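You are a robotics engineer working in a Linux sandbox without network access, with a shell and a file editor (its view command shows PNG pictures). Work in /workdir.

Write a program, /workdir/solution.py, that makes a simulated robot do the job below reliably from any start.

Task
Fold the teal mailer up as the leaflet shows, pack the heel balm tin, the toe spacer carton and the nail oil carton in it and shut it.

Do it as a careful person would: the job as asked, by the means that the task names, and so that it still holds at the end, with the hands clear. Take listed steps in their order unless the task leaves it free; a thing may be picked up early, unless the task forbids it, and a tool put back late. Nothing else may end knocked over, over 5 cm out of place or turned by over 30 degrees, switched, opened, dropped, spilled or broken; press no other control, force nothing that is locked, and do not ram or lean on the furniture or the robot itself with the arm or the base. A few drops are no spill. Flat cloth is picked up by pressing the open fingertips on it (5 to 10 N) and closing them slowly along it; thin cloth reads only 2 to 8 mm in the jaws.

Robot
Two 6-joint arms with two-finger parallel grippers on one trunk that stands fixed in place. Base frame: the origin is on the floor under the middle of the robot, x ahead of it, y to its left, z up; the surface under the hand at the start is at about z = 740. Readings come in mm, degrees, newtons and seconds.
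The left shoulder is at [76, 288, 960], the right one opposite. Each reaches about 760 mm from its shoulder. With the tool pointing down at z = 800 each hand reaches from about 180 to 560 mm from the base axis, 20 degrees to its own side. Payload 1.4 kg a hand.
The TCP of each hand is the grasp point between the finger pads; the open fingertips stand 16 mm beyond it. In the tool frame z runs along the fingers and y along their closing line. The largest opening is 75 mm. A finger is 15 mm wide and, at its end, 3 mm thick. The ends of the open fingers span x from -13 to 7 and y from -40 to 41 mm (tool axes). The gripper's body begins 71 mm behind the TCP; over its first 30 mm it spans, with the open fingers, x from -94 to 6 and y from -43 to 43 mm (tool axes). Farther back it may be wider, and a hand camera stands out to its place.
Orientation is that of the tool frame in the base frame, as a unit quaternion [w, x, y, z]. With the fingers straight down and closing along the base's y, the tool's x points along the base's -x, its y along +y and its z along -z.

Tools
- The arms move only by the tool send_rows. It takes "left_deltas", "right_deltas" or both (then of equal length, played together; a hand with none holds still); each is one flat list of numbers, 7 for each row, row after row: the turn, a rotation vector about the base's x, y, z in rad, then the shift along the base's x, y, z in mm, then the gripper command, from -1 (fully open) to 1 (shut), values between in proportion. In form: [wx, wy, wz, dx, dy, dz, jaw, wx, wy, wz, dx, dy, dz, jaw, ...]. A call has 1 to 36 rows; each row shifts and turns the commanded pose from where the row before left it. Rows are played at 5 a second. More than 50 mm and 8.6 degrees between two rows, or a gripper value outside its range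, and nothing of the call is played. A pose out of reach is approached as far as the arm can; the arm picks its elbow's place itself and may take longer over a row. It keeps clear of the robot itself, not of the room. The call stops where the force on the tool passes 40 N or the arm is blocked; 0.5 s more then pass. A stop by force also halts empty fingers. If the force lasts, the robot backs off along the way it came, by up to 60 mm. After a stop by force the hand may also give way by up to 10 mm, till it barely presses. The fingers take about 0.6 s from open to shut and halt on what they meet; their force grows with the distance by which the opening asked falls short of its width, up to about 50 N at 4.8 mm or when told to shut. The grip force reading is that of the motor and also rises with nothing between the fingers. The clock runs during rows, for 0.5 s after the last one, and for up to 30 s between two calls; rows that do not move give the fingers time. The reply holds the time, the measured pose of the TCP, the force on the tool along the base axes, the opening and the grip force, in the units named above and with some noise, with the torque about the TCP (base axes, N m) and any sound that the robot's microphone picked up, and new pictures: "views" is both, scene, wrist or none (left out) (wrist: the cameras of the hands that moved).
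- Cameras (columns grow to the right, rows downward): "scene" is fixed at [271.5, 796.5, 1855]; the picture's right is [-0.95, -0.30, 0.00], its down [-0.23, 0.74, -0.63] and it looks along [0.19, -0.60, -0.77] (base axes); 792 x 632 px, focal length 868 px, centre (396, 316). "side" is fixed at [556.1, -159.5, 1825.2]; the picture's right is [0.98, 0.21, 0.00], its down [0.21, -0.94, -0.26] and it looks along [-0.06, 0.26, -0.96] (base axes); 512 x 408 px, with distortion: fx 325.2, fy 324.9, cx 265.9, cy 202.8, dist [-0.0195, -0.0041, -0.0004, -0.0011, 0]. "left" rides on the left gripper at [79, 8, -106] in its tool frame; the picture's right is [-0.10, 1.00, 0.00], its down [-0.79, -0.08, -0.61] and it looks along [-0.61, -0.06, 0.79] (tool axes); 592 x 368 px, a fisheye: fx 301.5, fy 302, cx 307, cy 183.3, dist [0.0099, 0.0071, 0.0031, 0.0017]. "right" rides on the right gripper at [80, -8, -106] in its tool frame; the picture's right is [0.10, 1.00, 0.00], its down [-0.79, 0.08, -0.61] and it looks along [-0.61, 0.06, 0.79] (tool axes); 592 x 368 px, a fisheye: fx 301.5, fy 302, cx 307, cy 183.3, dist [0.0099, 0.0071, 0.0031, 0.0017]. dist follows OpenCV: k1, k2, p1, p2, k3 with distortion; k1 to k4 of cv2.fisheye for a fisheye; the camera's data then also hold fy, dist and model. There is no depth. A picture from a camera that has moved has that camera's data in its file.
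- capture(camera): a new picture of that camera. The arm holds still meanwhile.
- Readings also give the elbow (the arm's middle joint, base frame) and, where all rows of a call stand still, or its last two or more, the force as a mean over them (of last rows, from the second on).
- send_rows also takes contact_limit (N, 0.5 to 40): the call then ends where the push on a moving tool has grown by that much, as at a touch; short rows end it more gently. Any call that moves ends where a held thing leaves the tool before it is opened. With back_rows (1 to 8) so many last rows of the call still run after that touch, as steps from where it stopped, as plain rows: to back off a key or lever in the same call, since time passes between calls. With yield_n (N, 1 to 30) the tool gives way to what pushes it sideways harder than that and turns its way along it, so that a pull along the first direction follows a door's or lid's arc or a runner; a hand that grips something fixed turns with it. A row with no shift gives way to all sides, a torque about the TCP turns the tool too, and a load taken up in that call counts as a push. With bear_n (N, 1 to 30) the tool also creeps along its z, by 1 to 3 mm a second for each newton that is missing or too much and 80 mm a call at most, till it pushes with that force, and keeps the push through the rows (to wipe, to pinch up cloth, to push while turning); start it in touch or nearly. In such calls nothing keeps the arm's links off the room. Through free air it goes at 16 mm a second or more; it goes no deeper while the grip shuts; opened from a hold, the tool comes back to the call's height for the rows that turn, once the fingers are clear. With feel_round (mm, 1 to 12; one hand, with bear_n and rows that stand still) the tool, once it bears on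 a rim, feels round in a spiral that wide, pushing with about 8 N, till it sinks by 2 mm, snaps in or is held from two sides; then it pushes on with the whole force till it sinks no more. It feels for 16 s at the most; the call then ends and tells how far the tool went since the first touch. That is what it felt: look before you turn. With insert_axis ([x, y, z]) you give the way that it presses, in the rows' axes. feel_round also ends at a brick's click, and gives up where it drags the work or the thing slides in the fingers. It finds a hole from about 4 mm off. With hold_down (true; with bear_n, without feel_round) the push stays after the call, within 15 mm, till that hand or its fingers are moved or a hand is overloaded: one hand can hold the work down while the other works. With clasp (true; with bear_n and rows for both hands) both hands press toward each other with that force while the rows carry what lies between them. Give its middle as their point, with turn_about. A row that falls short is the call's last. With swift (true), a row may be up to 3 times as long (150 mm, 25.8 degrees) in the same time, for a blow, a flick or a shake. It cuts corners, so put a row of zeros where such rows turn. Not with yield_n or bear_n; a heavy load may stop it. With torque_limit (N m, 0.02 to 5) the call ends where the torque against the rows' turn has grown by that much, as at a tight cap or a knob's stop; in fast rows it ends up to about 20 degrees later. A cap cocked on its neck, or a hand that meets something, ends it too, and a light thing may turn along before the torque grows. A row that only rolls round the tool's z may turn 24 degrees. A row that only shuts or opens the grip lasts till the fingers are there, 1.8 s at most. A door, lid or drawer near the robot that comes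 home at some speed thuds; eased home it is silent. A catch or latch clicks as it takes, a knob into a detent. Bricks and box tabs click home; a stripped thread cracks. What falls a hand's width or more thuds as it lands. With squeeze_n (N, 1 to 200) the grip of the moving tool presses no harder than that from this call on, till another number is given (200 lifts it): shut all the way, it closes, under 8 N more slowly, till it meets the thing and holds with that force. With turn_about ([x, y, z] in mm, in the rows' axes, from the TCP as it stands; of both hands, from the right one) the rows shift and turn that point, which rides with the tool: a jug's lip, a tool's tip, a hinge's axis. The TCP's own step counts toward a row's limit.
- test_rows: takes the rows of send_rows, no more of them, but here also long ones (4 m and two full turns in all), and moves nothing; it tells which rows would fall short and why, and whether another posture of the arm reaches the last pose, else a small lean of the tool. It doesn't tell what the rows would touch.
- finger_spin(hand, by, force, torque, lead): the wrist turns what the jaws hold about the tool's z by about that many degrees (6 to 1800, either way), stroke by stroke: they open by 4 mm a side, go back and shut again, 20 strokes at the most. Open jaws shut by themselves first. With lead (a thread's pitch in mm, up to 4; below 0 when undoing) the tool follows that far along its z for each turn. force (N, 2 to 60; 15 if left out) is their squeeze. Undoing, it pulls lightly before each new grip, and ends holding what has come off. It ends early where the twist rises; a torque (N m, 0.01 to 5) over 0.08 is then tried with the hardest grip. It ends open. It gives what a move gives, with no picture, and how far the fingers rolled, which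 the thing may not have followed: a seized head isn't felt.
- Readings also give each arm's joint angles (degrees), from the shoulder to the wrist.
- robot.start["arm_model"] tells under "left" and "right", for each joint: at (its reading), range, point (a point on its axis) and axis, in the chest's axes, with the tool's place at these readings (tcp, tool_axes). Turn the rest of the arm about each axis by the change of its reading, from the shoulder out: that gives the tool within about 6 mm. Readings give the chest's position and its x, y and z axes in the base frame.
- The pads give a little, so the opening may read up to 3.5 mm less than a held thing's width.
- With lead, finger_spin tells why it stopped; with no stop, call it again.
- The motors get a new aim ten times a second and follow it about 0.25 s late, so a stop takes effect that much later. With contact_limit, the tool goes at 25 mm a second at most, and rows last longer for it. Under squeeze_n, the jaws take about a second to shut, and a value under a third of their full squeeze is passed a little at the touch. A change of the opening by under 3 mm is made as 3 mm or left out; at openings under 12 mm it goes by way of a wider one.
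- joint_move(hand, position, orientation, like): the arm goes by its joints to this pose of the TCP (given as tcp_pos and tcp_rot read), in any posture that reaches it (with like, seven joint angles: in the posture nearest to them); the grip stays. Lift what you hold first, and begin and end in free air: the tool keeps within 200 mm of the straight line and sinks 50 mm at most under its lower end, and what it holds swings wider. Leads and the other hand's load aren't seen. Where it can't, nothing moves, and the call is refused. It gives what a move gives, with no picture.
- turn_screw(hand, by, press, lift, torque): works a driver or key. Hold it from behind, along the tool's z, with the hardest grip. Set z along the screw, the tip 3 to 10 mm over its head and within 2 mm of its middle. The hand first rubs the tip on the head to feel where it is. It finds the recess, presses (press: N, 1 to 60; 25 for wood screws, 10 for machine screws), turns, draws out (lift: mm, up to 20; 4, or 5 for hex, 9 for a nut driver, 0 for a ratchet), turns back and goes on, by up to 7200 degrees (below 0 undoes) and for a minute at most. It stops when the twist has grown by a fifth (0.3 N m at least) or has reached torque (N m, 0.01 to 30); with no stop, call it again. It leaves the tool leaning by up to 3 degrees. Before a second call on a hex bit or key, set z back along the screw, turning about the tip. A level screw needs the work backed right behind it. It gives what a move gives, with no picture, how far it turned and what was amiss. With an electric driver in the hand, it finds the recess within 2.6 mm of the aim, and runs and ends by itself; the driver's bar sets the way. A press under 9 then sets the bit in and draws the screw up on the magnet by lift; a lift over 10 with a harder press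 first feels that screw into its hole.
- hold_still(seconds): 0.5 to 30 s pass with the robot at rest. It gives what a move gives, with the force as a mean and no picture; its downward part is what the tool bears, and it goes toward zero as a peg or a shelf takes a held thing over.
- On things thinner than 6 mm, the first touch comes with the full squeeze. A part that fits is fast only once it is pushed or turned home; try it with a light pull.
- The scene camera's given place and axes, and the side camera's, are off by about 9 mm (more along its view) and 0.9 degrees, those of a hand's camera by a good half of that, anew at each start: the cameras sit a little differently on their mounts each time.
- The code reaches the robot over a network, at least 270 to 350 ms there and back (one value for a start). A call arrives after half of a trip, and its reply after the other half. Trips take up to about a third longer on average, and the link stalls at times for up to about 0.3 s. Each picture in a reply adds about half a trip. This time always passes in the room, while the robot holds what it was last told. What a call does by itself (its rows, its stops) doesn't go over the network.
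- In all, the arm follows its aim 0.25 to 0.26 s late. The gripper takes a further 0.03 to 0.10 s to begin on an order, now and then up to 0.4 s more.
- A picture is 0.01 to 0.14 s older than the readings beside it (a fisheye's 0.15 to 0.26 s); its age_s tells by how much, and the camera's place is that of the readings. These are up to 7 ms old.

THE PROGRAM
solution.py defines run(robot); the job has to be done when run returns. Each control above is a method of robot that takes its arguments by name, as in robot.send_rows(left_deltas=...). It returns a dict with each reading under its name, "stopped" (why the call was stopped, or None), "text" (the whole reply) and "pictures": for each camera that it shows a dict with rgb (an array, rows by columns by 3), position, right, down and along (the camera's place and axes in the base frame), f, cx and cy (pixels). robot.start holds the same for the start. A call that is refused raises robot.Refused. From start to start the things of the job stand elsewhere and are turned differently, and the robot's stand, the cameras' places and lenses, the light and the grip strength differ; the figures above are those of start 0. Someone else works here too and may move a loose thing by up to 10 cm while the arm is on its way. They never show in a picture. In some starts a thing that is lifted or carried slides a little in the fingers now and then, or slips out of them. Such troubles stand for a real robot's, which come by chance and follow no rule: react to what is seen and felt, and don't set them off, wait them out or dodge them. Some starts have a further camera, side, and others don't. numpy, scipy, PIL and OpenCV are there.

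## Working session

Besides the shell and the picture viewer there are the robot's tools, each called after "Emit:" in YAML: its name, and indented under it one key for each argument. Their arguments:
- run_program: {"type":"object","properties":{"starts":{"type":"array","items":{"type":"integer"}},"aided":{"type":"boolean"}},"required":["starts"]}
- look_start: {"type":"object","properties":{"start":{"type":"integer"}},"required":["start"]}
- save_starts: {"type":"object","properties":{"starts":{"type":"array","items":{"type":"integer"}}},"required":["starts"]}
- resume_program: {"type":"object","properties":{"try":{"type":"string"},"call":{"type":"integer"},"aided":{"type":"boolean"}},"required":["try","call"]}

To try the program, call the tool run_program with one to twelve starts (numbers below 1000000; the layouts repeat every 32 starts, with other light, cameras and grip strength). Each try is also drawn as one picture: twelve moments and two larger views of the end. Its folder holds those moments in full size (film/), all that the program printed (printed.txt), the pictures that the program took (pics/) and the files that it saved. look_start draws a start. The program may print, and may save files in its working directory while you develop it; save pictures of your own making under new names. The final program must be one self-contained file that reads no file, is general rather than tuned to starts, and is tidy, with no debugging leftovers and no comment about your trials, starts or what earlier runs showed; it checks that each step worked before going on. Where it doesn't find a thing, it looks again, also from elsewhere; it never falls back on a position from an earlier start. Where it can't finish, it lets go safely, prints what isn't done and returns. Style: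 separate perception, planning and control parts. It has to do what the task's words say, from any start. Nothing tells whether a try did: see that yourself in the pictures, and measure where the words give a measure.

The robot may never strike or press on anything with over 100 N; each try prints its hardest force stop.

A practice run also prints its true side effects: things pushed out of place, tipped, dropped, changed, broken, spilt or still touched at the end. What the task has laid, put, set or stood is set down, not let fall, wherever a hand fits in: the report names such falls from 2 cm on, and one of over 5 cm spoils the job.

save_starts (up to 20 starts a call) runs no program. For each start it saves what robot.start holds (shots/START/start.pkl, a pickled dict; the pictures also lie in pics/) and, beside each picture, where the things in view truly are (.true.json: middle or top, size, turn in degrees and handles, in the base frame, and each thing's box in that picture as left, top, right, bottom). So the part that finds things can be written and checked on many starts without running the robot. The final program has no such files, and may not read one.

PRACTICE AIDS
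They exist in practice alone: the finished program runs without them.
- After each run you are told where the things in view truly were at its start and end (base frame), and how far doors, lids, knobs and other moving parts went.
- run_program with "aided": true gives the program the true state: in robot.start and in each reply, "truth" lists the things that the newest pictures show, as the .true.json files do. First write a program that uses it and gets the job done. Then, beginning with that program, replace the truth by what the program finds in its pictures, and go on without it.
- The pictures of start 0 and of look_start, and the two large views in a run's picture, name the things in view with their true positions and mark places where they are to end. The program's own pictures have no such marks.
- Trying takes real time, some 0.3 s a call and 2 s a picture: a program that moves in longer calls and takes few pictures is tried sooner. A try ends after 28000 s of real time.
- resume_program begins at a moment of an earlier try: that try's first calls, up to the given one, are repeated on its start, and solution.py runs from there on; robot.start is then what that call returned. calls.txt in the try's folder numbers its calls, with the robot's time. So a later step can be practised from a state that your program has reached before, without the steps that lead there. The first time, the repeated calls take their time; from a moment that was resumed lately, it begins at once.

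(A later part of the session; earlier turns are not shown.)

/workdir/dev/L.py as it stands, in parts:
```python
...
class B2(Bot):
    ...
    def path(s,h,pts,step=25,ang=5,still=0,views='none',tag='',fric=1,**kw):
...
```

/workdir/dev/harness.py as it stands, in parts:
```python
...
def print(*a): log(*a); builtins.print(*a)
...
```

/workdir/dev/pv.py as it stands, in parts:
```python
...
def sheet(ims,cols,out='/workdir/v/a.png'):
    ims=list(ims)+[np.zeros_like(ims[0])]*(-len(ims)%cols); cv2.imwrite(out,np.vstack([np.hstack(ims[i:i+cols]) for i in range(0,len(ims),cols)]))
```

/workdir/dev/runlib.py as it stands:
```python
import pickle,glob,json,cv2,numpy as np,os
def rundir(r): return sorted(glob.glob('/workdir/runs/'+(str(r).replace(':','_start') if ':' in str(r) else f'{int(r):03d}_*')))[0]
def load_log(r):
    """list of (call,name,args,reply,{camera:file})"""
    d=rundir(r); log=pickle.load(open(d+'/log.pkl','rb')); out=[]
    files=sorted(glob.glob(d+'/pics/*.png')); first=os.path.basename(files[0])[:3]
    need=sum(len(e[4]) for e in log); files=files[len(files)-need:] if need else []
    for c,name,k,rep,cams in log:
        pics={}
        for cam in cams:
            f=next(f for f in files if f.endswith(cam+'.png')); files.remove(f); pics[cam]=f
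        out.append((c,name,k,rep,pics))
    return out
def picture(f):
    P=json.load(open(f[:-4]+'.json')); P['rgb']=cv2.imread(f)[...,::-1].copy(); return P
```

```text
truly, at the end (base frame, mm): teal mailer middle [386.0, 85.0, 741.0], turned -86.0 degrees; heel balm tin middle [391.0, 81.0, 752.0], turned 109.0 degrees; toe spacer carton middle [392.0, 21.0, 751.0], turned -2.0 degrees; nail oil carton middle [394.0, 130.0, 752.0], turned 2.0 degrees; teal mailer left wall top middle [380.0, 185.0, 805.0], turned to 85.2 degrees (shut 90.0, open 0.0); teal mailer left outer wall middle [379.0, 189.0, 773.0], turned to 89.6 degrees (shut 90.0, open 0.0); teal mailer left front ear middle [345.0, 183.0, 772.0], turned to 89.5 degrees (shut 90.0, open 0.0); teal mailer left lid wing middle [380.0, 178.0, 779.0], turned to 89.1 degrees (shut 90.0, open 0.0); teal mailer left inner wall middle [380.0, 182.0, 774.0], turned to 94.1 degrees (shut 90.0, open 0.0); teal mailer left back ear middle [413.0, 187.0, 771.0], turned to 89.6 degrees (shut 90.0, open 0.0); teal mailer lid middle [386.0, 85.0, 802.0], turned to 91.0 degrees (shut 90.0, open 0.0); teal mailer front wall middle [324.0, 82.0, 773.0], turned to 89.2 degrees (shut 90.0, open 0.0); teal mailer tuck flap middle [327.0, 82.0, 772.0], turned to 88.6 degrees (shut 90.0, open 0.0); teal mailer back wall middle [446.0, 89.0, 773.0], turned to 91.2 degrees (shut 90.0, open 0.0); order board middle [483.0, -103.0, 744.0], turned 103.0 degrees; teal mailer right wall top middle [392.0, -15.0, 805.0], turned to 88.1 degrees (shut 90.0, open 0.0)
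truly, parts that move: teal mailer front wall turns from 90 (shut) to 0 (open) degrees: 0 at the start, 0 to 144.2 on the way, 89.2 at the end; teal mailer right front ear turns from 90 (shut) to 0 (open) degrees: -0 at the start, -13.2 to 164 on the way, 89.5 at the end; teal mailer left front ear turns from 90 (shut) to 0 (open) degrees: -0 at the start, -13.2 to 168.5 on the way, 89.5 at the end; teal mailer right outer wall turns from 90 (shut) to 0 (open) degrees: 0 at the start, 0 to 90.3 on the way, 89.6 at the end; teal mailer left outer wall turns from 90 (shut) to 0 (open) degrees: 0 at the start, 0 to 90.4 on the way, 89.6 at the end; teal mailer right wall top turns from 90 (shut) to 0 (open) degrees: 0 at the start, 0 to 97.9 on the way, 88.1 at the end; teal mailer left wall top turns from 90 (shut) to 0 (open) degrees: 0 at the start, 0 to 98.2 on the way, 85.2 at the end; teal mailer right inner wall turns from 90 (shut) to 0 (open) degrees: 0 at the start, 0 to 107.6 on the way, 91.2 at the end
The mailer is packed and shut.

start 118: the program ran to its end; ended at 844 s after 387 calls; force stops 0; side effects: none; picture: runs/070_start118/film.png
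truly, at the start (base frame, mm): teal mailer middle [457.0, 189.0, 741.0], turned -89.0 degrees; heel balm tin middle [759.0, -187.0, 756.0], turned 65.0 degrees; teal mailer inside top [461.0, 189.0, 743.0], turned -89.0 degrees; toe spacer carton middle [683.0, -160.0, 756.0], turned 71.0 degrees; nail oil carton middle [612.0, -135.0, 757.0], turned 76.0 degrees; teal mailer front wall middle [364.0, 187.0, 741.0], turned to 0.0 degrees (shut 90.0, open 0.0); teal mailer right front ear middle [368.0, 60.0, 741.0], turned to 0.0 degrees (shut 90.0, open 0.0); teal mailer right outer wall middle [460.0, 54.0, 741.0], turned to 0.0 degrees (shut 90.0, open 0.0); teal mailer left front ear middle [363.0, 315.0, 741.0], turned to 0.0 degrees (shut 90.0, open 0.0); teal mailer right wall top middle [460.0, 19.0, 741.0], turned to 0.0 degrees (shut 90.0, open 0.0); teal mailer right inner wall middle [461.0, -15.0, 741.0], turned to 0.0 degrees (shut 90.0, open 0.0); teal mailer left outer wall middle [454.0, 324.0, 741.0], turned to 0.0 degrees (shut 90.0, open 0.0); teal mailer back wall middle [550.0, 191.0, 741.0], turned to -0.0 degrees (shut 90.0, open 0.0); teal mailer right back ear middle [551.0, 64.0, 741.0], turned to 0.0 degrees (shut 90.0, open 0.0); teal mailer left wall top middle [454.0, 359.0, 741.0], turned to 0.0 degrees (shut 90.0, open 0.0); teal mailer left inner wall middle [453.0, 393.0, 741.0], turned to 0.0 degrees (shut 90.0, open 0.0)
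truly, at the end (base frame, mm): teal mailer middle [403.0, 77.0, 741.0], turned -88.0 degrees; heel balm tin middle [402.0, 79.0, 752.0], turned 152.0 degrees; toe spacer carton middle [395.0, 19.0, 751.0], turned 3.0 degrees; nail oil carton middle [405.0, 127.0, 752.0], turned 3.0 degrees; teal mailer left wall top middle [399.0, 177.0, 805.0], turned to 81.8 degrees (shut 90.0, open 0.0); teal mailer left front ear middle [365.0, 176.0, 772.0], turned to 89.5 degrees (shut 90.0, open 0.0); teal mailer left outer wall middle [399.0, 180.0, 773.0], turned to 89.6 degrees (shut 90.0, open 0.0); teal mailer left lid wing middle [400.0, 169.0, 779.0], turned to 89.1 degrees (shut 90.0, open 0.0); teal mailer left inner wall middle [399.0, 173.0, 774.0], turned to 97.4 degrees (shut 90.0, open 0.0); teal mailer left back ear middle [433.0, 178.0, 771.0], turned to 89.6 degrees (shut 90.0, open 0.0); teal mailer lid middle [403.0, 77.0, 802.0], turned to 91.0 degrees (shut 90.0, open 0.0); teal mailer front wall middle [341.0, 74.0, 773.0], turned to 89.2 degrees (shut 90.0, open 0.0); teal mailer tuck flap middle [344.0, 75.0, 772.0], turned to 88.6 degrees (shut 90.0, open 0.0); teal mailer back wall middle [464.0, 79.0, 773.0], turned to 91.2 degrees (shut 90.0, open 0.0); teal mailer right wall top middle [407.0, -23.0, 805.0], turned to 90.1 degrees (shut 90.0, open 0.0); teal mailer right front ear middle [373.0, -25.0, 772.0], turned to 89.5 degrees (shut 90.0, open 0.0)
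truly, parts that move: teal mailer front wall turns from 90 (shut) to 0 (open) degrees: 0 at the start, 0 to 144.1 on the way, 89.2 at the end; teal mailer right front ear turns from 90 (shut) to 0 (open) degrees: 0 at the start, -13.1 to 168.9 on the way, 89.5 at the end; teal mailer right outer wall turns from 90 (shut) to 0 (open) degrees: 0 at the start, 0 to 90.3 on the way, 89.6 at the end; teal mailer left front ear turns from 90 (shut) to 0 (open) degrees: 0 at the start, -13 to 166.3 on the way, 89.5 at the end; teal mailer right wall top turns from 90 (shut) to 0 (open) degrees: 0 at the start, 0 to 97.8 on the way, 90.1 at the end; teal mailer right inner wall turns from 90 (shut) to 0 (open) degrees: 0 at the start, 0 to 110.8 on the way, 89.3 at the end; teal mailer left outer wall turns from 90 (shut) to 0 (open) degrees: 0 at the start, -1 to 90.4 on the way, 89.6 at the end; teal mailer back wall turns from 90 (shut) to 0 (open) degrees: -0 at the start, -0.3 to 156.9 on the way, 91.2 at the end
The mailer is packed and shut.

start 119: the program ran to its end; ended at 949 s after 433 calls; force stops 0; side effects: none; picture: runs/070_start119/film.png
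truly, at the start (base frame, mm): teal mailer middle [405.0, 69.0, 741.0], turned -89.0 degrees; heel balm tin middle [460.0, -300.0, 756.0], turned -63.0 degrees; teal mailer inside top [409.0, 70.0, 743.0], turned -89.0 degrees; toe spacer carton middle [529.0, -258.0, 756.0], turned -58.0 degrees; nail oil carton middle [593.0, -218.0, 757.0], turned -53.0 degrees; teal mailer front wall middle [312.0, 69.0, 741.0], turned to 0.0 degrees (shut 90.0, open 0.0); teal mailer right front ear middle [314.0, -59.0, 741.0], turned to 0.0 degrees (shut 90.0, open 0.0); teal mailer left front ear middle [312.0, 196.0, 741.0], turned to 0.0 degrees (shut 90.0, open 0.0); teal mailer right outer wall middle [406.0, -65.0, 741.0], turned to 0.0 degrees (shut 90.0, open 0.0); teal mailer left outer wall middle [403.0, 204.0, 741.0], turned to 0.0 degrees (shut 90.0, open 0.0); teal mailer right wall top middle [406.0, -100.0, 741.0], turned to 0.0 degrees (shut 90.0, open 0.0); teal mailer left wall top middle [403.0, 239.0, 741.0], turned to 0.0 degrees (shut 90.0, open 0.0); teal mailer back wall middle [498.0, 70.0, 741.0], turned to -0.0 degrees (shut 90.0, open 0.0); teal mailer right inner wall middle [407.0, -135.0, 741.0], turned to 0.0 degrees (shut 90.0, open 0.0); teal mailer left inner wall middle [403.0, 274.0, 741.0], turned to 0.0 degrees (shut 90.0, open 0.0); teal mailer right back ear middle [498.0, -57.0, 741.0], turned to 0.0 degrees (shut 90.0, open 0.0)
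truly, at the end (base frame, mm): teal mailer middle [385.0, 83.0, 741.0], turned -84.0 degrees; heel balm tin middle [381.0, 76.0, 752.0], turned -118.0 degrees; teal mailer inside top [389.0, 83.0, 743.0], turned -84.0 degrees; toe spacer carton middle [394.0, 16.0, 751.0], turned 10.0 degrees; nail oil carton middle [389.0, 136.0, 752.0], turned 6.0 degrees; teal mailer left wall top middle [374.0, 182.0, 805.0], turned to 86.0 degrees (shut 90.0, open 0.0); teal mailer left outer wall middle [374.0, 186.0, 773.0], turned to 89.6 degrees (shut 90.0, open 0.0); teal mailer left front ear middle [340.0, 178.0, 772.0], turned to 89.5 degrees (shut 90.0, open 0.0); teal mailer left lid wing middle [376.0, 174.0, 779.0], turned to 89.2 degrees (shut 90.0, open 0.0); teal mailer left inner wall middle [375.0, 178.0, 774.0], turned to 93.3 degrees (shut 90.0, open 0.0); teal mailer left back ear middle [408.0, 186.0, 771.0], turned to 89.6 degrees (shut 90.0, open 0.0); order board middle [527.0, -259.0, 744.0], turned -58.0 degrees; teal mailer lid middle [386.0, 83.0, 802.0], turned to 91.4 degrees (shut 90.0, open 0.0); teal mailer front wall middle [323.0, 76.0, 773.0], turned to 89.3 degrees (shut 90.0, open 0.0); teal mailer tuck flap middle [327.0, 76.0, 772.0], turned to 88.2 degrees (shut 90.0, open 0.0); teal mailer back wall middle [446.0, 89.0, 773.0], turned to 90.9 degrees (shut 90.0, open 0.0)
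truly, parts that move: teal mailer front wall turns from 90 (shut) to 0 (open) degrees: 0 at the start, 0 to 144.6 on the way, 89.3 at the end; teal mailer right front ear turns from 90 (shut) to 0 (open) degrees: 0 at the start, -14 to 168.4 on the way, 89.5 at the end; teal mailer left front ear turns from 90 (shut) to 0 (open) degrees: 0 at the start, -14 to 162.2 on the way, 89.5 at the end; teal mailer right outer wall turns from 90 (shut) to 0 (open) degrees: 0 at the start, 0 to 90.4 on the way, 89.6 at the end; teal mailer left outer wall turns from 90 (shut) to 0 (open) degrees: 0 at the start, -0.1 to 90.4 on the way, 89.6 at the end; teal mailer right wall top turns from 90 (shut) to 0 (open) degrees: 0 at the start, 0 to 98.1 on the way, 89.3 at the end; teal mailer left wall top turns from 90 (shut) to 0 (open) degrees: 0 at the start, 0 to 98.1 on the way, 86 at the end; teal mailer back wall turns from 90 (shut) to 0 (open) degrees: -0 at the start, -0.3 to 159.9 on the way, 90.9 at the end
pack the toe spacer carton: the right arm was stopped: stopped in row 7 (right hand): the held thing left the tool; the commanded pose is now the measured one
pack the toe spacer carton: the toe spacer carton is not seen
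pack the toe spacer carton: the right fingers stand 0 mm apart, not 36 to 47
pack the toe spacer carton: the right fingers stand 0 mm apart, not 36 to 47
pack the toe spacer carton: the right arm was stopped: stopped in row 9 (right hand): the held thing left the tool; the commanded pose is now the measured one
The mailer is packed and shut.

start 120: the program ran to its end; ended at 814 s after 364 calls; force stops 0; side effects: none; picture: runs/070_start120/film.png
truly, at the start (base frame, mm): teal mailer middle [436.0, 176.0, 741.0], turned -76.0 degrees; heel balm tin middle [658.0, -270.0, 756.0], turned 66.0 degrees; teal mailer inside top [440.0, 177.0, 743.0], turned -76.0 degrees; toe spacer carton middle [582.0, -244.0, 756.0], turned 71.0 degrees; nail oil carton middle [511.0, -220.0, 757.0], turned 76.0 degrees; teal mailer front wall middle [346.0, 154.0, 741.0], turned to 0.0 degrees (shut 90.0, open 0.0); teal mailer right front ear middle [378.0, 31.0, 741.0], turned to -0.0 degrees (shut 90.0, open 0.0); teal mailer left front ear middle [316.0, 278.0, 741.0], turned to -0.0 degrees (shut 90.0, open 0.0); teal mailer right inner wall middle [485.0, -22.0, 741.0], turned to 0.0 degrees (shut 90.0, open 0.0); teal mailer right outer wall middle [468.0, 45.0, 741.0], turned to 0.0 degrees (shut 90.0, open 0.0); teal mailer right wall top middle [477.0, 11.0, 741.0], turned to 0.0 degrees (shut 90.0, open 0.0); order board middle [585.0, -245.0, 744.0], turned 71.0 degrees; teal mailer left outer wall middle [404.0, 307.0, 741.0], turned to 0.0 degrees (shut 90.0, open 0.0); teal mailer back wall middle [526.0, 199.0, 741.0], turned to -0.0 degrees (shut 90.0, open 0.0); teal mailer left wall top middle [395.0, 341.0, 741.0], turned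 to 0.0 degrees (shut 90.0, open 0.0); teal mailer right back ear middle [556.0, 75.0, 741.0], turned to 0.0 degrees (shut 90.0, open 0.0)
truly, at the end (base frame, mm): teal mailer middle [387.0, 77.0, 741.0], turned -86.0 degrees; heel balm tin middle [385.0, 79.0, 752.0], turned 76.0 degrees; toe spacer carton middle [396.0, 19.0, 751.0], turned 5.0 degrees; nail oil carton middle [389.0, 133.0, 752.0], turned 5.0 degrees; teal mailer left wall top middle [380.0, 177.0, 805.0], turned to 83.3 degrees (shut 90.0, open 0.0); teal mailer left outer wall middle [380.0, 180.0, 773.0], turned to 89.6 degrees (shut 90.0, open 0.0); teal mailer left front ear middle [346.0, 174.0, 772.0], turned to 89.5 degrees (shut 90.0, open 0.0); teal mailer left lid wing middle [381.0, 168.0, 779.0], turned to 90.8 degrees (shut 90.0, open 0.0); teal mailer left inner wall middle [380.0, 173.0, 774.0], turned to 96.0 degrees (shut 90.0, open 0.0); teal mailer left back ear middle [413.0, 179.0, 771.0], turned to 89.6 degrees (shut 90.0, open 0.0); teal mailer lid middle [388.0, 77.0, 802.0], turned to 91.0 degrees (shut 90.0, open 0.0); teal mailer front wall middle [325.0, 72.0, 773.0], turned to 89.2 degrees (shut 90.0, open 0.0); teal mailer tuck flap middle [329.0, 72.0, 772.0], turned to 88.6 degrees (shut 90.0, open 0.0); teal mailer back wall middle [448.0, 81.0, 773.0], turned to 91.2 degrees (shut 90.0, open 0.0); order board middle [585.0, -245.0, 744.0], turned 71.0 degrees; teal mailer right wall top middle [394.0, -23.0, 805.0], turned to 89.0 degrees (shut 90.0, open 0.0)
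truly, parts that move: teal mailer front wall turns from 90 (shut) to 0 (open) degrees: 0 at the start, 0 to 144.4 on the way, 89.2 at the end; teal mailer right front ear turns from 90 (shut) to 0 (open) degrees: -0 at the start, -13.5 to 170.7 on the way, 89.5 at the end; teal mailer left front ear turns from 90 (shut) to 0 (open) degrees: -0 at the start, -13.5 to 166.6 on the way, 89.5 at the end; teal mailer right inner wall turns from 90 (shut) to 0 (open) degrees: 0 at the start, 0 to 111.7 on the way, 90.3 at the end; teal mailer right outer wall turns from 90 (shut) to 0 (open) degrees: 0 at the start, 0 to 90.4 on the way, 89.6 at the end; teal mailer right wall top turns from 90 (shut) to 0 (open) degrees: 0 at the start, 0 to 91.9 on the way, 89 at the end; teal mailer left outer wall turns from 90 (shut) to 0 (open) degrees: 0 at the start, 0 to 90.3 on the way, 89.6 at the end; teal mailer back wall turns from 90 (shut) to 0 (open) degrees: -0 at the start, -0 to 156.5 on the way, 91.2 at the end
The mailer is packed and shut.

start 121: the program ran to its end; ended at 822 s after 378 calls; force stops 0; side effects: none; picture: runs/070_start121/film.png
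truly, at the start (base frame, mm): teal mailer middle [460.0, 90.0, 741.0], turned -75.0 degrees; heel balm tin middle [347.0, -311.0, 756.0], turned -4.0 degrees; teal mailer inside top [464.0, 91.0, 743.0], turned -75.0 degrees; toe spacer carton middle [346.0, -230.0, 756.0], turned 1.0 degrees; nail oil carton middle [345.0, -155.0, 757.0], turned 6.0 degrees; teal mailer front wall middle [370.0, 66.0, 741.0], turned to 0.0 degrees (shut 90.0, open 0.0); order board middle [346.0, -233.0, 744.0], turned 1.0 degrees; teal mailer left front ear middle [338.0, 189.0, 741.0], turned to -0.0 degrees (shut 90.0, open 0.0); teal mailer right front ear middle [405.0, -57.0, 741.0], turned to -0.0 degrees (shut 90.0, open 0.0); teal mailer left outer wall middle [424.0, 220.0, 741.0], turned to 0.0 degrees (shut 90.0, open 0.0); teal mailer right outer wall middle [495.0, -40.0, 741.0], turned to 0.0 degrees (shut 90.0, open 0.0); teal mailer left wall top middle [415.0, 254.0, 741.0], turned to 0.0 degrees (shut 90.0, open 0.0); teal mailer right inner wall middle [514.0, -107.0, 741.0], turned to 0.0 degrees (shut 90.0, open 0.0); teal mailer right wall top middle [505.0, -74.0, 741.0], turned to 0.0 degrees (shut 90.0, open 0.0); teal mailer left inner wall middle [406.0, 287.0, 741.0], turned to 0.0 degrees (shut 90.0, open 0.0); teal mailer back wall middle [550.0, 115.0, 741.0], turned to -0.0 degrees (shut 90.0, open 0.0)
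truly, at the end (base frame, mm): teal mailer middle [372.0, 89.0, 741.0], turned -84.0 degrees; heel balm tin middle [372.0, 97.0, 752.0], turned 7.0 degrees; teal mailer inside top [376.0, 89.0, 743.0], turned -84.0 degrees; toe spacer carton middle [385.0, 35.0, 751.0], turned 8.0 degrees; nail oil carton middle [373.0, 144.0, 752.0], turned 5.0 degrees; teal mailer left wall top middle [361.0, 189.0, 805.0], turned to 86.1 degrees (shut 90.0, open 0.0); order board middle [346.0, -233.0, 744.0], turned 1.0 degrees; teal mailer left outer wall middle [361.0, 192.0, 773.0], turned to 89.6 degrees (shut 90.0, open 0.0); teal mailer left front ear middle [327.0, 185.0, 772.0], turned to 89.5 degrees (shut 90.0, open 0.0); teal mailer left lid wing middle [362.0, 181.0, 779.0], turned to 89.6 degrees (shut 90.0, open 0.0); teal mailer left inner wall middle [361.0, 185.0, 774.0], turned to 93.3 degrees (shut 90.0, open 0.0); teal mailer left back ear middle [394.0, 192.0, 771.0], turned to 89.6 degrees (shut 90.0, open 0.0); teal mailer lid middle [372.0, 89.0, 802.0], turned to 91.0 degrees (shut 90.0, open 0.0); teal mailer front wall middle [310.0, 82.0, 773.0], turned to 89.2 degrees (shut 90.0, open 0.0); teal mailer tuck flap middle [313.0, 83.0, 772.0], turned to 88.6 degrees (shut 90.0, open 0.0); teal mailer back wall middle [432.0, 95.0, 773.0], turned to 91.2 degrees (shut 90.0, open 0.0)
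truly, parts that move: teal mailer front wall turns from 90 (shut) to 0 (open) degrees: 0 at the start, 0 to 145 on the way, 89.2 at the end; teal mailer left front ear turns from 90 (shut) to 0 (open) degrees: -0 at the start, -14.6 to 169.3 on the way, 89.5 at the end; teal mailer right front ear turns from 90 (shut) to 0 (open) degrees: -0 at the start, -14.6 to 167.7 on the way, 89.5 at the end; teal mailer left outer wall turns from 90 (shut) to 0 (open) degrees: 0 at the start, 0 to 90.4 on the way, 89.6 at the end; teal mailer right outer wall turns from 90 (shut) to 0 (open) degrees: 0 at the start, 0 to 90.4 on the way, 89.6 at the end; teal mailer left wall top turns from 90 (shut) to 0 (open) degrees: 0 at the start, 0 to 98.2 on the way, 86.1 at the end; teal mailer right inner wall turns from 90 (shut) to 0 (open) degrees: 0 at the start, 0 to 110.8 on the way, 94.3 at the end; teal mailer right wall top turns from 90 (shut) to 0 (open) degrees: 0 at the start, 0 to 93.8 on the way, 85 at the end
The mailer is packed and shut.

start 122: the program ran to its end; ended at 798 s after 367 calls; force stops 0; side effects: none; picture: runs/070_start122/film.png
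truly, at the start (base frame, mm): teal mailer middle [391.0, 235.0, 741.0], turned -85.0 degrees; heel balm tin middle [248.0, -282.0, 756.0], turned -70.0 degrees; teal mailer inside top [395.0, 235.0, 743.0], turned -85.0 degrees; toe spacer carton middle [321.0, -247.0, 756.0], turned -64.0 degrees; nail oil carton middle [389.0, -215.0, 757.0], turned -59.0 degrees; teal mailer right front ear middle [311.0, 100.0, 741.0], turned to -0.0 degrees (shut 90.0, open 0.0); teal mailer right outer wall middle [403.0, 101.0, 741.0], turned to 0.0 degrees (shut 90.0, open 0.0); teal mailer front wall middle [299.0, 226.0, 741.0], turned to 0.0 degrees (shut 90.0, open 0.0); teal mailer right wall top middle [407.0, 66.0, 741.0], turned to 0.0 degrees (shut 90.0, open 0.0); teal mailer right inner wall middle [410.0, 32.0, 741.0], turned to 0.0 degrees (shut 90.0, open 0.0); teal mailer right back ear middle [494.0, 117.0, 741.0], turned to 0.0 degrees (shut 90.0, open 0.0); order board middle [318.0, -248.0, 744.0], turned -64.0 degrees; teal mailer back wall middle [484.0, 244.0, 741.0], turned to -0.0 degrees (shut 90.0, open 0.0); teal mailer left front ear middle [288.0, 353.0, 741.0], turned to -0.0 degrees (shut 90.0, open 0.0); teal mailer left outer wall middle [378.0, 369.0, 741.0], turned to 0.0 degrees (shut 90.0, open 0.0); teal mailer right lid wing middle [586.0, 137.0, 741.0], turned to 0.0 degrees (shut 90.0, open 0.0)
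truly, at the end (base frame, mm): teal mailer middle [382.0, 79.0, 741.0], turned -85.0 degrees; heel balm tin middle [377.0, 75.0, 752.0], turned -113.0 degrees; toe spacer carton middle [397.0, 19.0, 751.0], turned -173.0 degrees; nail oil carton middle [383.0, 128.0, 752.0], turned -176.0 degrees; teal mailer left wall top middle [373.0, 179.0, 805.0], turned to 89.4 degrees (shut 90.0, open 0.0); order board middle [318.0, -248.0, 744.0], turned -64.0 degrees; teal mailer left outer wall middle [373.0, 183.0, 773.0], turned to 89.6 degrees (shut 90.0, open 0.0); teal mailer left front ear middle [339.0, 176.0, 772.0], turned to 89.5 degrees (shut 90.0, open 0.0); teal mailer left lid wing middle [374.0, 171.0, 779.0], turned to 90.3 degrees (shut 90.0, open 0.0); teal mailer left inner wall middle [373.0, 175.0, 774.0], turned to 89.9 degrees (shut 90.0, open 0.0); teal mailer left back ear middle [406.0, 182.0, 771.0], turned to 89.6 degrees (shut 90.0, open 0.0); teal mailer lid middle [382.0, 79.0, 802.0], turned to 91.2 degrees (shut 90.0, open 0.0); teal mailer front wall middle [320.0, 74.0, 773.0], turned to 89.3 degrees (shut 90.0, open 0.0); teal mailer tuck flap middle [323.0, 74.0, 772.0], turned to 88.4 degrees (shut 90.0, open 0.0); teal mailer back wall middle [443.0, 85.0, 773.0], turned to 91.0 degrees (shut 90.0, open 0.0); teal mailer right wall top middle [391.0, -20.0, 805.0], turned to 87.7 degrees (shut 90.0, open 0.0)
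truly, parts that move: teal mailer right front ear turns from 90 (shut) to 0 (open) degrees: -0 at the start, -13.7 to 164.8 on the way, 89.5 at the end; teal mailer right outer wall turns from 90 (shut) to 0 (open) degrees: 0 at the start, 0 to 90.4 on the way, 89.6 at the end; teal mailer front wall turns from 90 (shut) to 0 (open) degrees: 0 at the start, 0 to 144.5 on the way, 89.3 at the end; teal mailer right wall top turns from 90 (shut) to 0 (open) degrees: 0 at the start, 0 to 97.7 on the way, 87.7 at the end; teal mailer right inner wall turns from 90 (shut) to 0 (open) degrees: 0 at the start, 0 to 111.7 on the way, 91.6 at the end; teal mailer right back ear turns from 90 (shut) to 0 (open) degrees: 0 at the start, -74.5 to 153.9 on the way, 89.5 at the end; teal mailer back wall turns from 90 (shut) to 0 (open) degrees: -0 at the start, -0.1 to 161.8 on the way, 91 at the end; teal mailer left front ear turns from 90 (shut) to 0 (open) degrees: -0 at the start, -13.7 to 168.1 on the way, 89.5 at the end
The mailer is packed and shut.

start 123: the program ran to its end; ended at 855 s after 391 calls; force stops 0; side effects: none; picture: runs/070_start123/film.png
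truly, at the start (base frame, mm): teal mailer middle [397.0, 178.0, 741.0], turned -101.0 degrees; heel balm tin middle [495.0, -274.0, 756.0], turned 58.0 degrees; teal mailer inside top [401.0, 177.0, 743.0], turned -101.0 degrees; toe spacer carton middle [422.0, -238.0, 756.0], turned 63.0 degrees; nail oil carton middle [355.0, -204.0, 757.0], turned 68.0 degrees; teal mailer right front ear middle [283.0, 70.0, 741.0], turned to -0.0 degrees (shut 90.0, open 0.0); teal mailer front wall middle [306.0, 195.0, 741.0], turned to 0.0 degrees (shut 90.0, open 0.0); teal mailer right outer wall middle [372.0, 45.0, 741.0], turned to 0.0 degrees (shut 90.0, open 0.0); teal mailer right wall top middle [365.0, 11.0, 741.0], turned to 0.0 degrees (shut 90.0, open 0.0); teal mailer right inner wall middle [359.0, -23.0, 741.0], turned to 0.0 degrees (shut 90.0, open 0.0); teal mailer right back ear middle [463.0, 35.0, 741.0], turned to 0.0 degrees (shut 90.0, open 0.0); teal mailer back wall middle [489.0, 160.0, 741.0], turned to -0.0 degrees (shut 90.0, open 0.0); teal mailer left front ear middle [331.0, 320.0, 741.0], turned to -0.0 degrees (shut 90.0, open 0.0); teal mailer left outer wall middle [423.0, 310.0, 741.0], turned to 0.0 degrees (shut 90.0, open 0.0); teal mailer left wall top middle [430.0, 344.0, 741.0], turned to 0.0 degrees (shut 90.0, open 0.0); teal mailer right lid wing middle [558.0, 29.0, 741.0], turned to 0.0 degrees (shut 90.0, open 0.0)
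truly, at the end (base frame, mm): teal mailer middle [379.0, 84.0, 741.0], turned -85.0 degrees; heel balm tin middle [386.0, 98.0, 752.0], turned 21.0 degrees; teal mailer inside top [383.0, 84.0, 743.0], turned -85.0 degrees; toe spacer carton middle [389.0, 37.0, 751.0], turned 5.0 degrees; nail oil carton middle [375.0, 140.0, 752.0], turned 8.0 degrees; teal mailer left wall top middle [371.0, 184.0, 805.0], turned to 90.1 degrees (shut 90.0, open 0.0); teal mailer left outer wall middle [370.0, 187.0, 773.0], turned to 89.6 degrees (shut 90.0, open 0.0); teal mailer left front ear middle [336.0, 181.0, 772.0], turned to 89.5 degrees (shut 90.0, open 0.0); teal mailer left lid wing middle [371.0, 176.0, 779.0], turned to 89.1 degrees (shut 90.0, open 0.0); teal mailer left inner wall middle [371.0, 180.0, 773.0], turned to 89.2 degrees (shut 90.0, open 0.0); teal mailer left back ear middle [404.0, 187.0, 771.0], turned to 89.6 degrees (shut 90.0, open 0.0); order board middle [425.0, -239.0, 744.0], turned 63.0 degrees; teal mailer lid middle [380.0, 84.0, 802.0], turned to 91.0 degrees (shut 90.0, open 0.0); teal mailer front wall middle [318.0, 79.0, 773.0], turned to 89.2 degrees (shut 90.0, open 0.0); teal mailer tuck flap middle [321.0, 79.0, 772.0], turned to 88.6 degrees (shut 90.0, open 0.0); teal mailer back wall middle [440.0, 89.0, 773.0], turned to 91.2 degrees (shut 90.0, open 0.0)
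truly, parts that move: teal mailer right front ear turns from 90 (shut) to 0 (open) degrees: -0 at the start, -13.6 to 169.5 on the way, 89.5 at the end; teal mailer front wall turns from 90 (shut) to 0 (open) degrees: 0 at the start, 0 to 144.4 on the way, 89.2 at the end; teal mailer right outer wall turns from 90 (shut) to 0 (open) degrees: 0 at the start, 0 to 90.4 on the way, 89.6 at the end; teal mailer right wall top turns from 90 (shut) to 0 (open) degrees: 0 at the start, -0.2 to 95.9 on the way, 85.7 at the end; teal mailer right inner wall turns from 90 (shut) to 0 (open) degrees: 0 at the start, -0.2 to 110.2 on the way, 93.6 at the end; teal mailer right back ear turns from 90 (shut) to 0 (open) degrees: 0 at the start, -59.2 to 150.5 on the way, 89.5 at the end; teal mailer back wall turns from 90 (shut) to 0 (open) degrees: -0 at the start, -0 to 158 on the way, 91.2 at the end; teal mailer left front ear turns from 90 (shut) to 0 (open) degrees: -0 at the start, -13.6 to 168 on the way, 89.5 at the end
The mailer is packed and shut.
```

View /workdir/runs/070_start119/film.png

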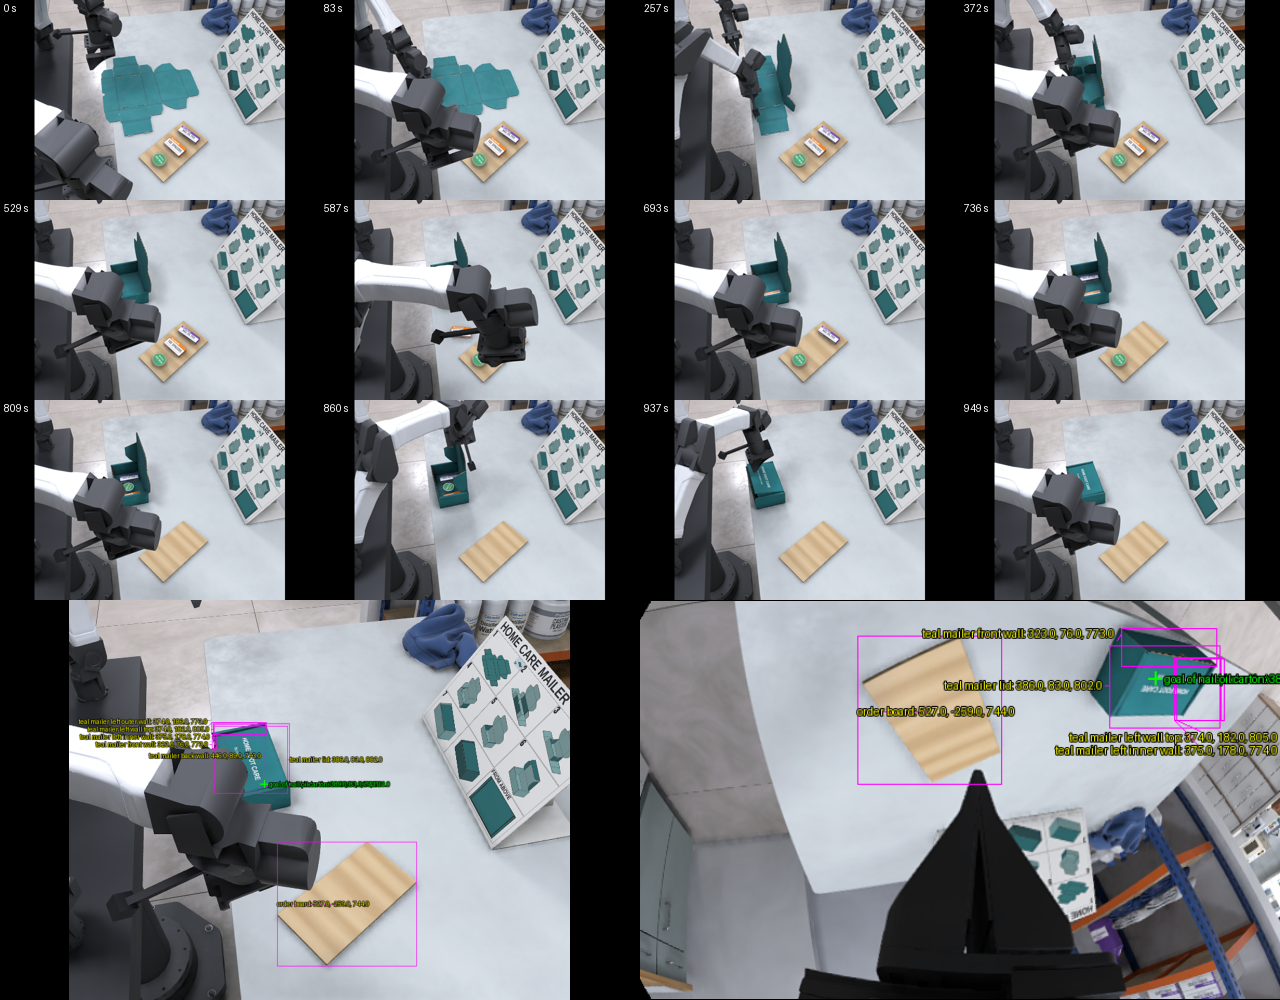

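View /workdir/runs/070_start116/film.png

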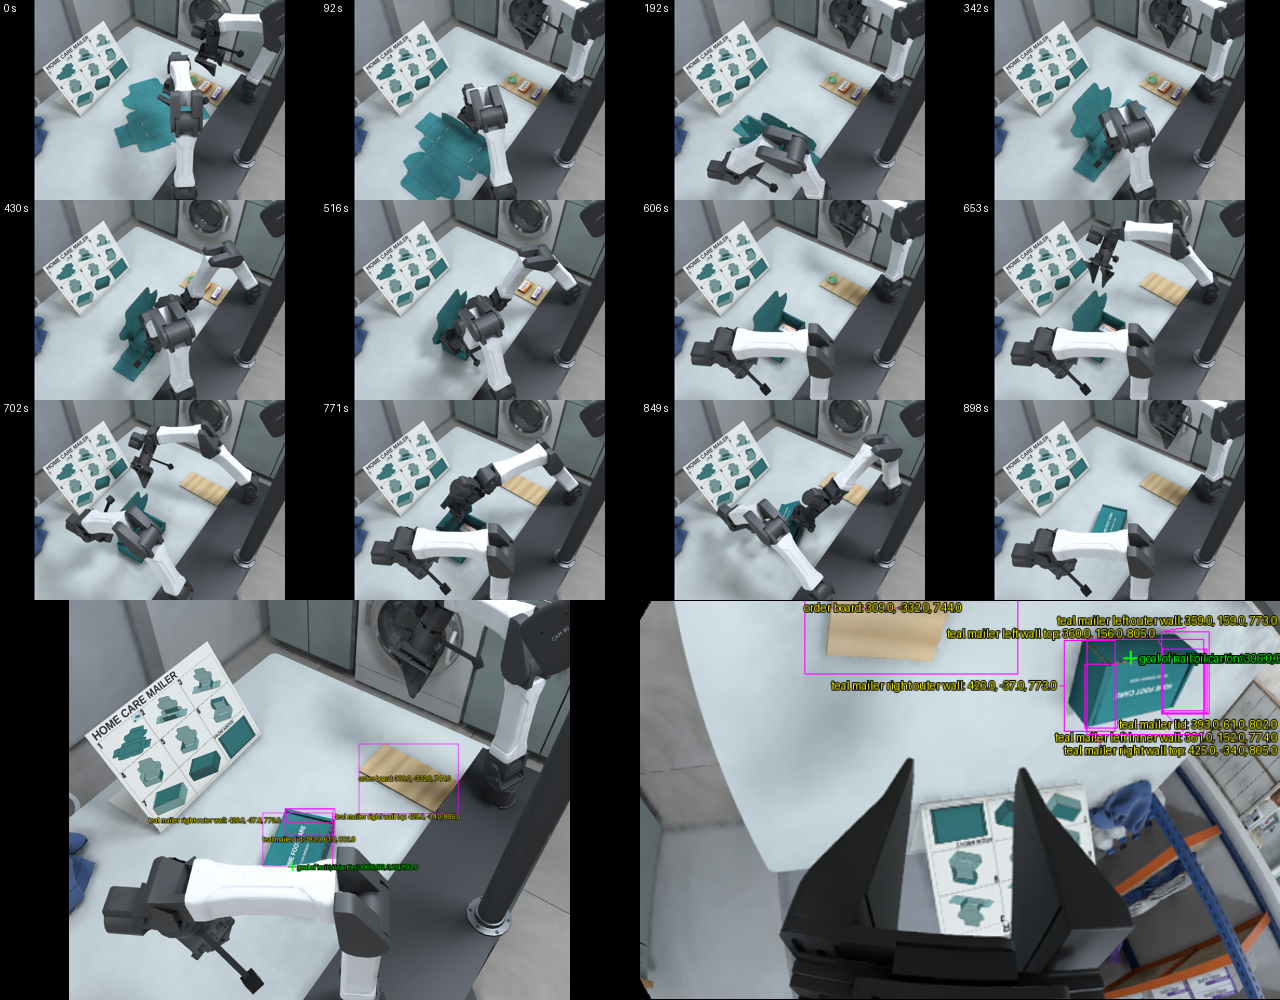

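View /workdir/runs/070_start118/film.png

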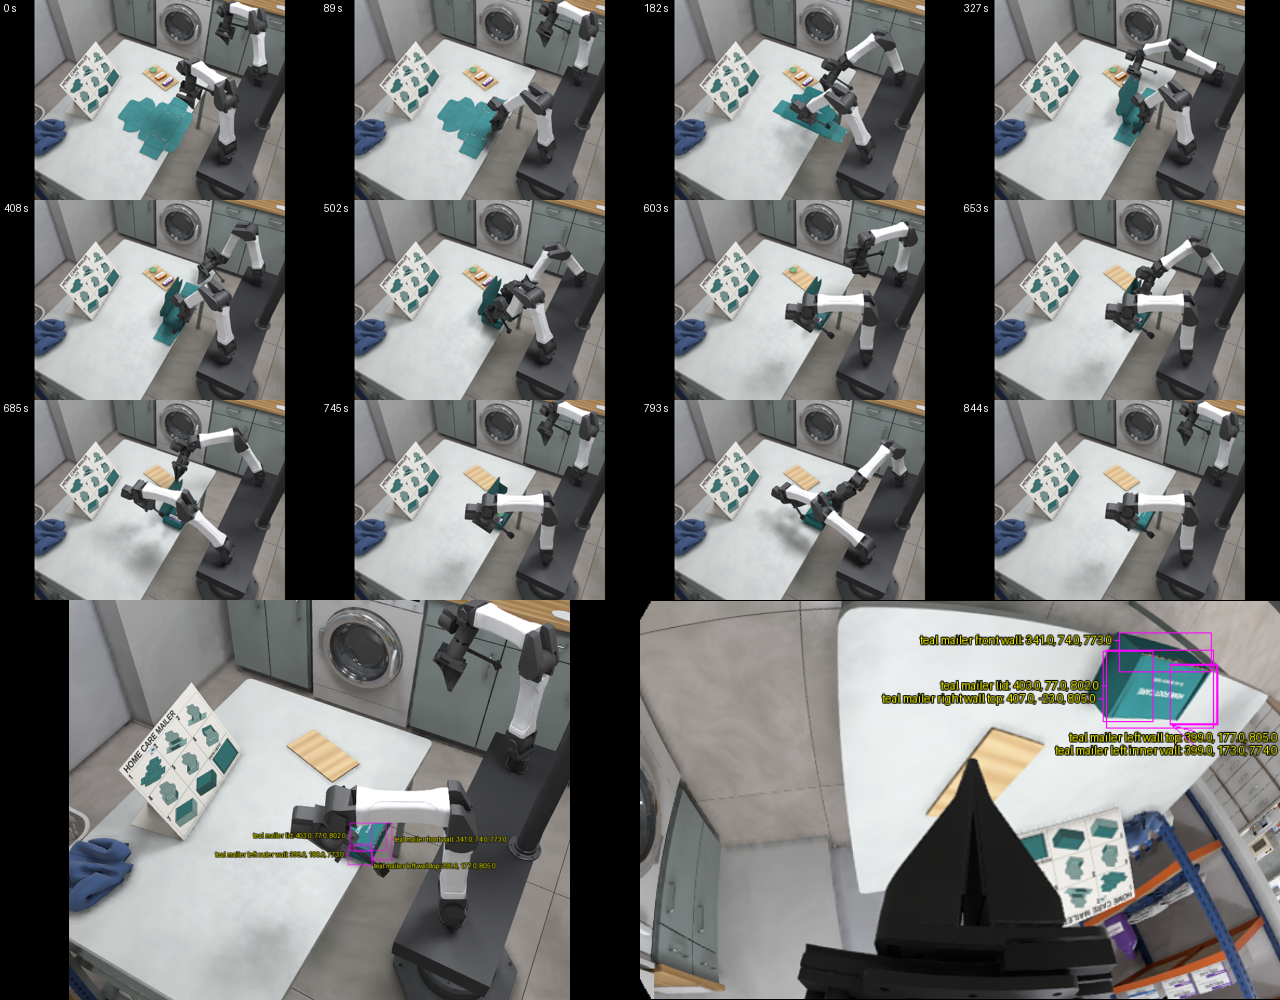

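```bash
cd /workdir && cp solution.py final_070.py && grep -n "left the tool" runs/070_start119/calls.txt | cut -c1-200; sed -n 1,5p runs/070_start119/calls.txt | cut -c1-200; ls runs/070_start119/pics | sed -n 95,150p | tr '\n' ' '; cat dev/pic.py
```

```text
1 7.2 s send_rows
2 9.2 s send_rows
3 9.6 s capture
4 10.2 s capture
5 10.7 s capture
141_left.json 141_left.png 146_scene.json 146_scene.png 147_left.json 147_left.png 148_right.json 148_right.png 153_scene.json 153_scene.png 154_left.json 154_left.png 160_scene.json 160_scene.png 161_right.json 161_right.png 166_scene.json 166_scene.png 167_right.json 167_right.png 171_scene.json 171_scene.png 172_left.json 172_left.png 173_right.json 173_right.png 176_scene.json 176_scene.png 177_right.json 177_right.png 181_scene.json 181_scene.png 182_left.json 182_left.png 183_right.json 183_right.png 185_scene.json 185_scene.png 186_right.json 186_right.png 193_scene.json 193_scene.png 194_left.json 194_left.png 195_right.json 195_right.png 197_scene.json 197_scene.png 198_right.json 198_right.png 212_scene.json 212_scene.png 213_left.json 213_left.png 214_right.json 214_right.png # pic.py RUN cols scale crop(x0,y0,x1,y1 or -) calls...
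import sys; sys.path.insert(0,'/workdir/dev')
from runlib import *
log=load_log(sys.argv[1]); cols,sc=int(sys.argv[2]),float(sys.argv[3]); crop=None if sys.argv[4]=='-' else [int(x) for x in sys.argv[4].split(',')]
ims=[]
for c in sys.argv[5:]:
    e=next(e for e in log if e[0]>=int(c) and e[4])
    for cam,f in e[4].items():
        im=cv2.imread(f)
        if crop and cam=='scene': im=im[crop[1]:crop[3],crop[0]:crop[2]]
        k=sc if cam=='scene' or not crop else (crop[3]-crop[1])*sc/im.shape[0]
        im=cv2.resize(im,None,fx=k,fy=k,interpolation=cv2.INTER_AREA if k<1 else cv2.INTER_CUBIC); cv2.putText(im,str(e[0]),(3,14),0,.5,(0,0,255),1); ims.append(im)
rows=[ims[i:i+cols] for i in range(0,len(ims),cols)]
rows=[np.hstack([cv2.copyMakeBorder(i,0,max(j.shape[0] for j in r)-i.shape[0],0,2,0) for i in r]) for r in rows]
W=max(r.shape[1] for r in rows); cv2.imwrite('/workdir/v/a.png',np.vstack([cv2.copyMakeBorder(r,0,2,0,W-r.shape[1],0) for r in rows]))
```

```bash
cd /workdir && cat > dev/sheet.py <<'E'
# sheet.py RUNDIR first last cams cols scale
import sys,glob,os,cv2,numpy as np
d,a,b,cams,cols,sc=sys.argv[1],int(sys.argv[2]),int(sys.argv[3]),sys.argv[4].split(','),int(sys.argv[5]),float(sys.argv[6])
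ims=[]
for f in sorted(glob.glob(f'/workdir/runs/{d}/pics/*.png')):
    n,c=os.path.basename(f)[:-4].split('_')
    if a<=int(n)<=b and c in cams:
        im=cv2.imread(f); k=sc*368/im.shape[0]; im=cv2.resize(im,None,fx=k,fy=k,interpolation=cv2.INTER_AREA); cv2.putText(im,n,(3,14),0,.5,(0,0,255),2); ims.append(im)
rows=[np.hstack(ims[i:i+cols]) for i in range(0,len(ims),cols)]
W=max(r.shape[1] for r in rows); cv2.imwrite('/workdir/v/a.png',np.vstack([cv2.copyMakeBorder(r,0,2,0,W-r.shape[1],0) for r in rows])); print(len(ims))
E
awk '$2>500 && $2<700 {printf "%s:%s%s ", $1, int($2), substr($4,1,1)}' runs/070_start119/calls.txt; python3 dev/sheet.py 070_start119 228 315 right 5 .55
```

```text
214:501s 215:503s 216:505s 217:505c 218:506c 219:507c 220:512s 221:512c 222:513c 223:513c 224:516s 225:518s 226:521s 227:523s 228:524s 229:528s 230:528c 231:529c 232:530c 233:537s 234:537c 235:540s 236:544s 237:546s 238:550s 239:552s 240:554s 241:557s 242:557c 243:558c 244:558c 245:561s 246:562c 247:562c 248:565s 249:566c 250:566c 251:570s 252:570c 253:571c 254:574s 255:576s 256:576c 257:577c 258:580s 259:581s 260:582c 261:582c 262:586s 263:587c 264:587c 265:590s 266:591s 267:594s 268:594c 269:595c 270:595c 271:599s 272:599c 273:599c 274:605s 275:605c 276:608s 277:616s 278:618s 279:620s 280:621s 281:623s 282:626s 283:628s 284:628c 285:629c 286:629c 287:636s 288:637s 289:637c 290:640s 291:647s 292:648s 293:651s 294:653s 295:656s 296:657s 297:658c 298:659c 299:659c 300:665s 301:667s 302:667c 303:670s 304:674s 305:676s 306:679s 307:681s 308:681c 309:682c 310:685s 311:687s 312:689s 313:693s 314:693c 315:694c 316:694c 317:696c 318:696c 319:697c 15
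```

View /workdir/v/a.png

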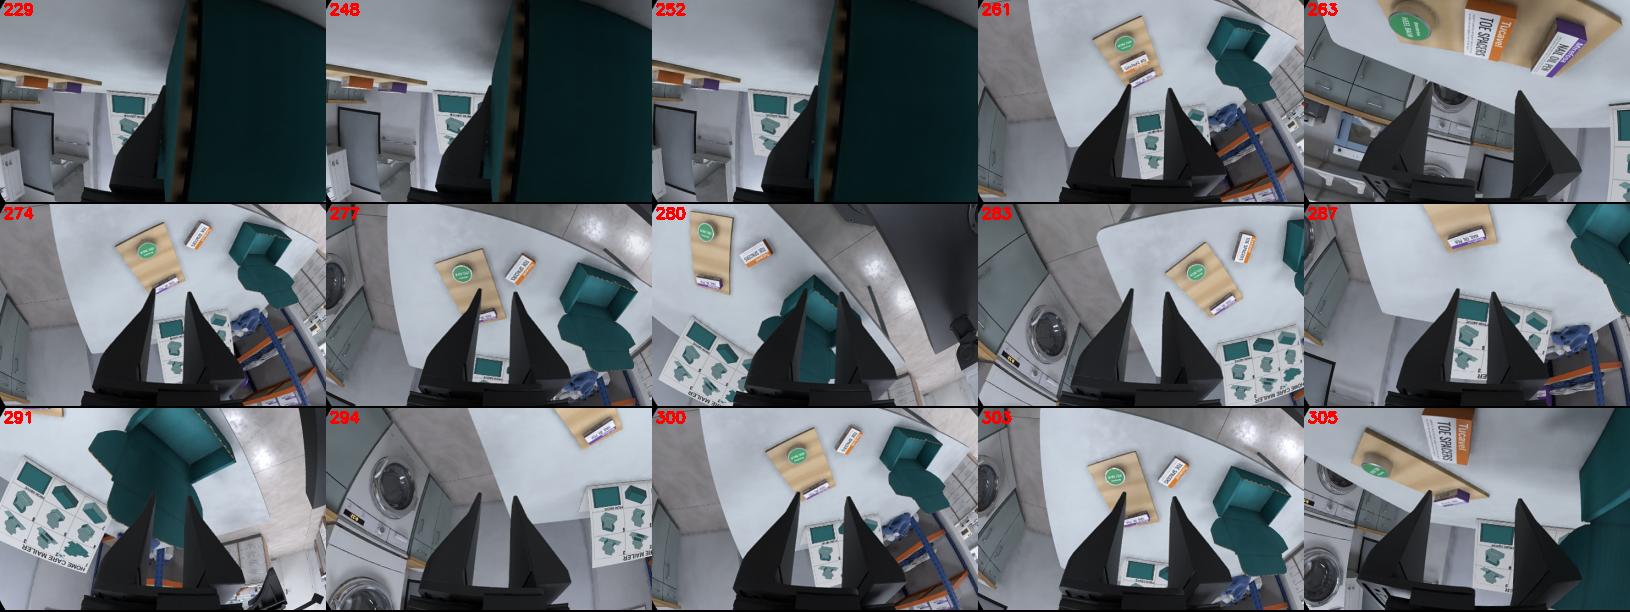

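```bash
cd /workdir && python3 dev/sheet.py 070_start119 304 385 right 4 .65; cat runs/070_start119/pics/305_right.json; cat dev/runlib.py; ls dev
```

```text
16
{"position": [283.1, -88.8, 857.1], "right": [0.1807, 0.974, -0.1367], "down": [0.2221, 0.095, 0.9704], "along": [0.9582, -0.2057, -0.1992], "f": 301.5, "cx": 307.0, "cy": 183.3, "fy": 302.0, "dist": [0.0099, 0.0071, 0.0031, 0.0017], "model": "fisheye", "age_s": 0.23}import pickle,glob,json,cv2,numpy as np,os
def rundir(r): return sorted(glob.glob('/workdir/runs/'+(str(r).replace(':','_start') if ':' in str(r) else f'{int(r):03d}_*')))[0]
def load_log(r):
    """list of (call,name,args,reply,{camera:file})"""
    d=rundir(r); log=pickle.load(open(d+'/log.pkl','rb')); out=[]
    files=sorted(glob.glob(d+'/pics/*.png')); first=os.path.basename(files[0])[:3]
    need=sum(len(e[4]) for e in log); files=files[len(files)-need:] if need else []
    for c,name,k,rep,cams in log:
        pics={}
        for cam in cams:
            f=next(f for f in files if f.endswith(cam+'.png')); files.remove(f); pics[cam]=f
        out.append((c,name,k,rep,pics))
    return out
def picture(f):
    P=json.load(open(f[:-4]+'.json')); P['rgb']=cv2.imread(f)[...,::-1].copy(); return P
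L.py
boardmoves.py
body.py
calls.py
cam.py
ctl0.py
dry.py
drypack.py
e1.py
e10.py
e11.py
e12.py
e13.py
e14.py
e15.py
e16.py
e17.py
e18.py
e19.py
e2.py
e20.py
e3.py
e4.py
e5.py
e6.py
e7.py
e8.py
e9.py
fake.py
fitplate.py
geo.py
harness.py
harness_old.py
hpic.py
inbox.py
inbox2.py
kin.py
lay.py
lib0.py
maps.py
model0.py
mont.py
off.py
packs.py
pic.py
prys.py
pv.py
relook.py
rl.py
runlib.py
sheet.py
sub.py
t1.py
t2.py
top.py
viz.py
x_items.py
x_lidmap.py
x_pin.py
x_pry.py
x_pry2.py
x_pry3.py
x_pry4.py
```

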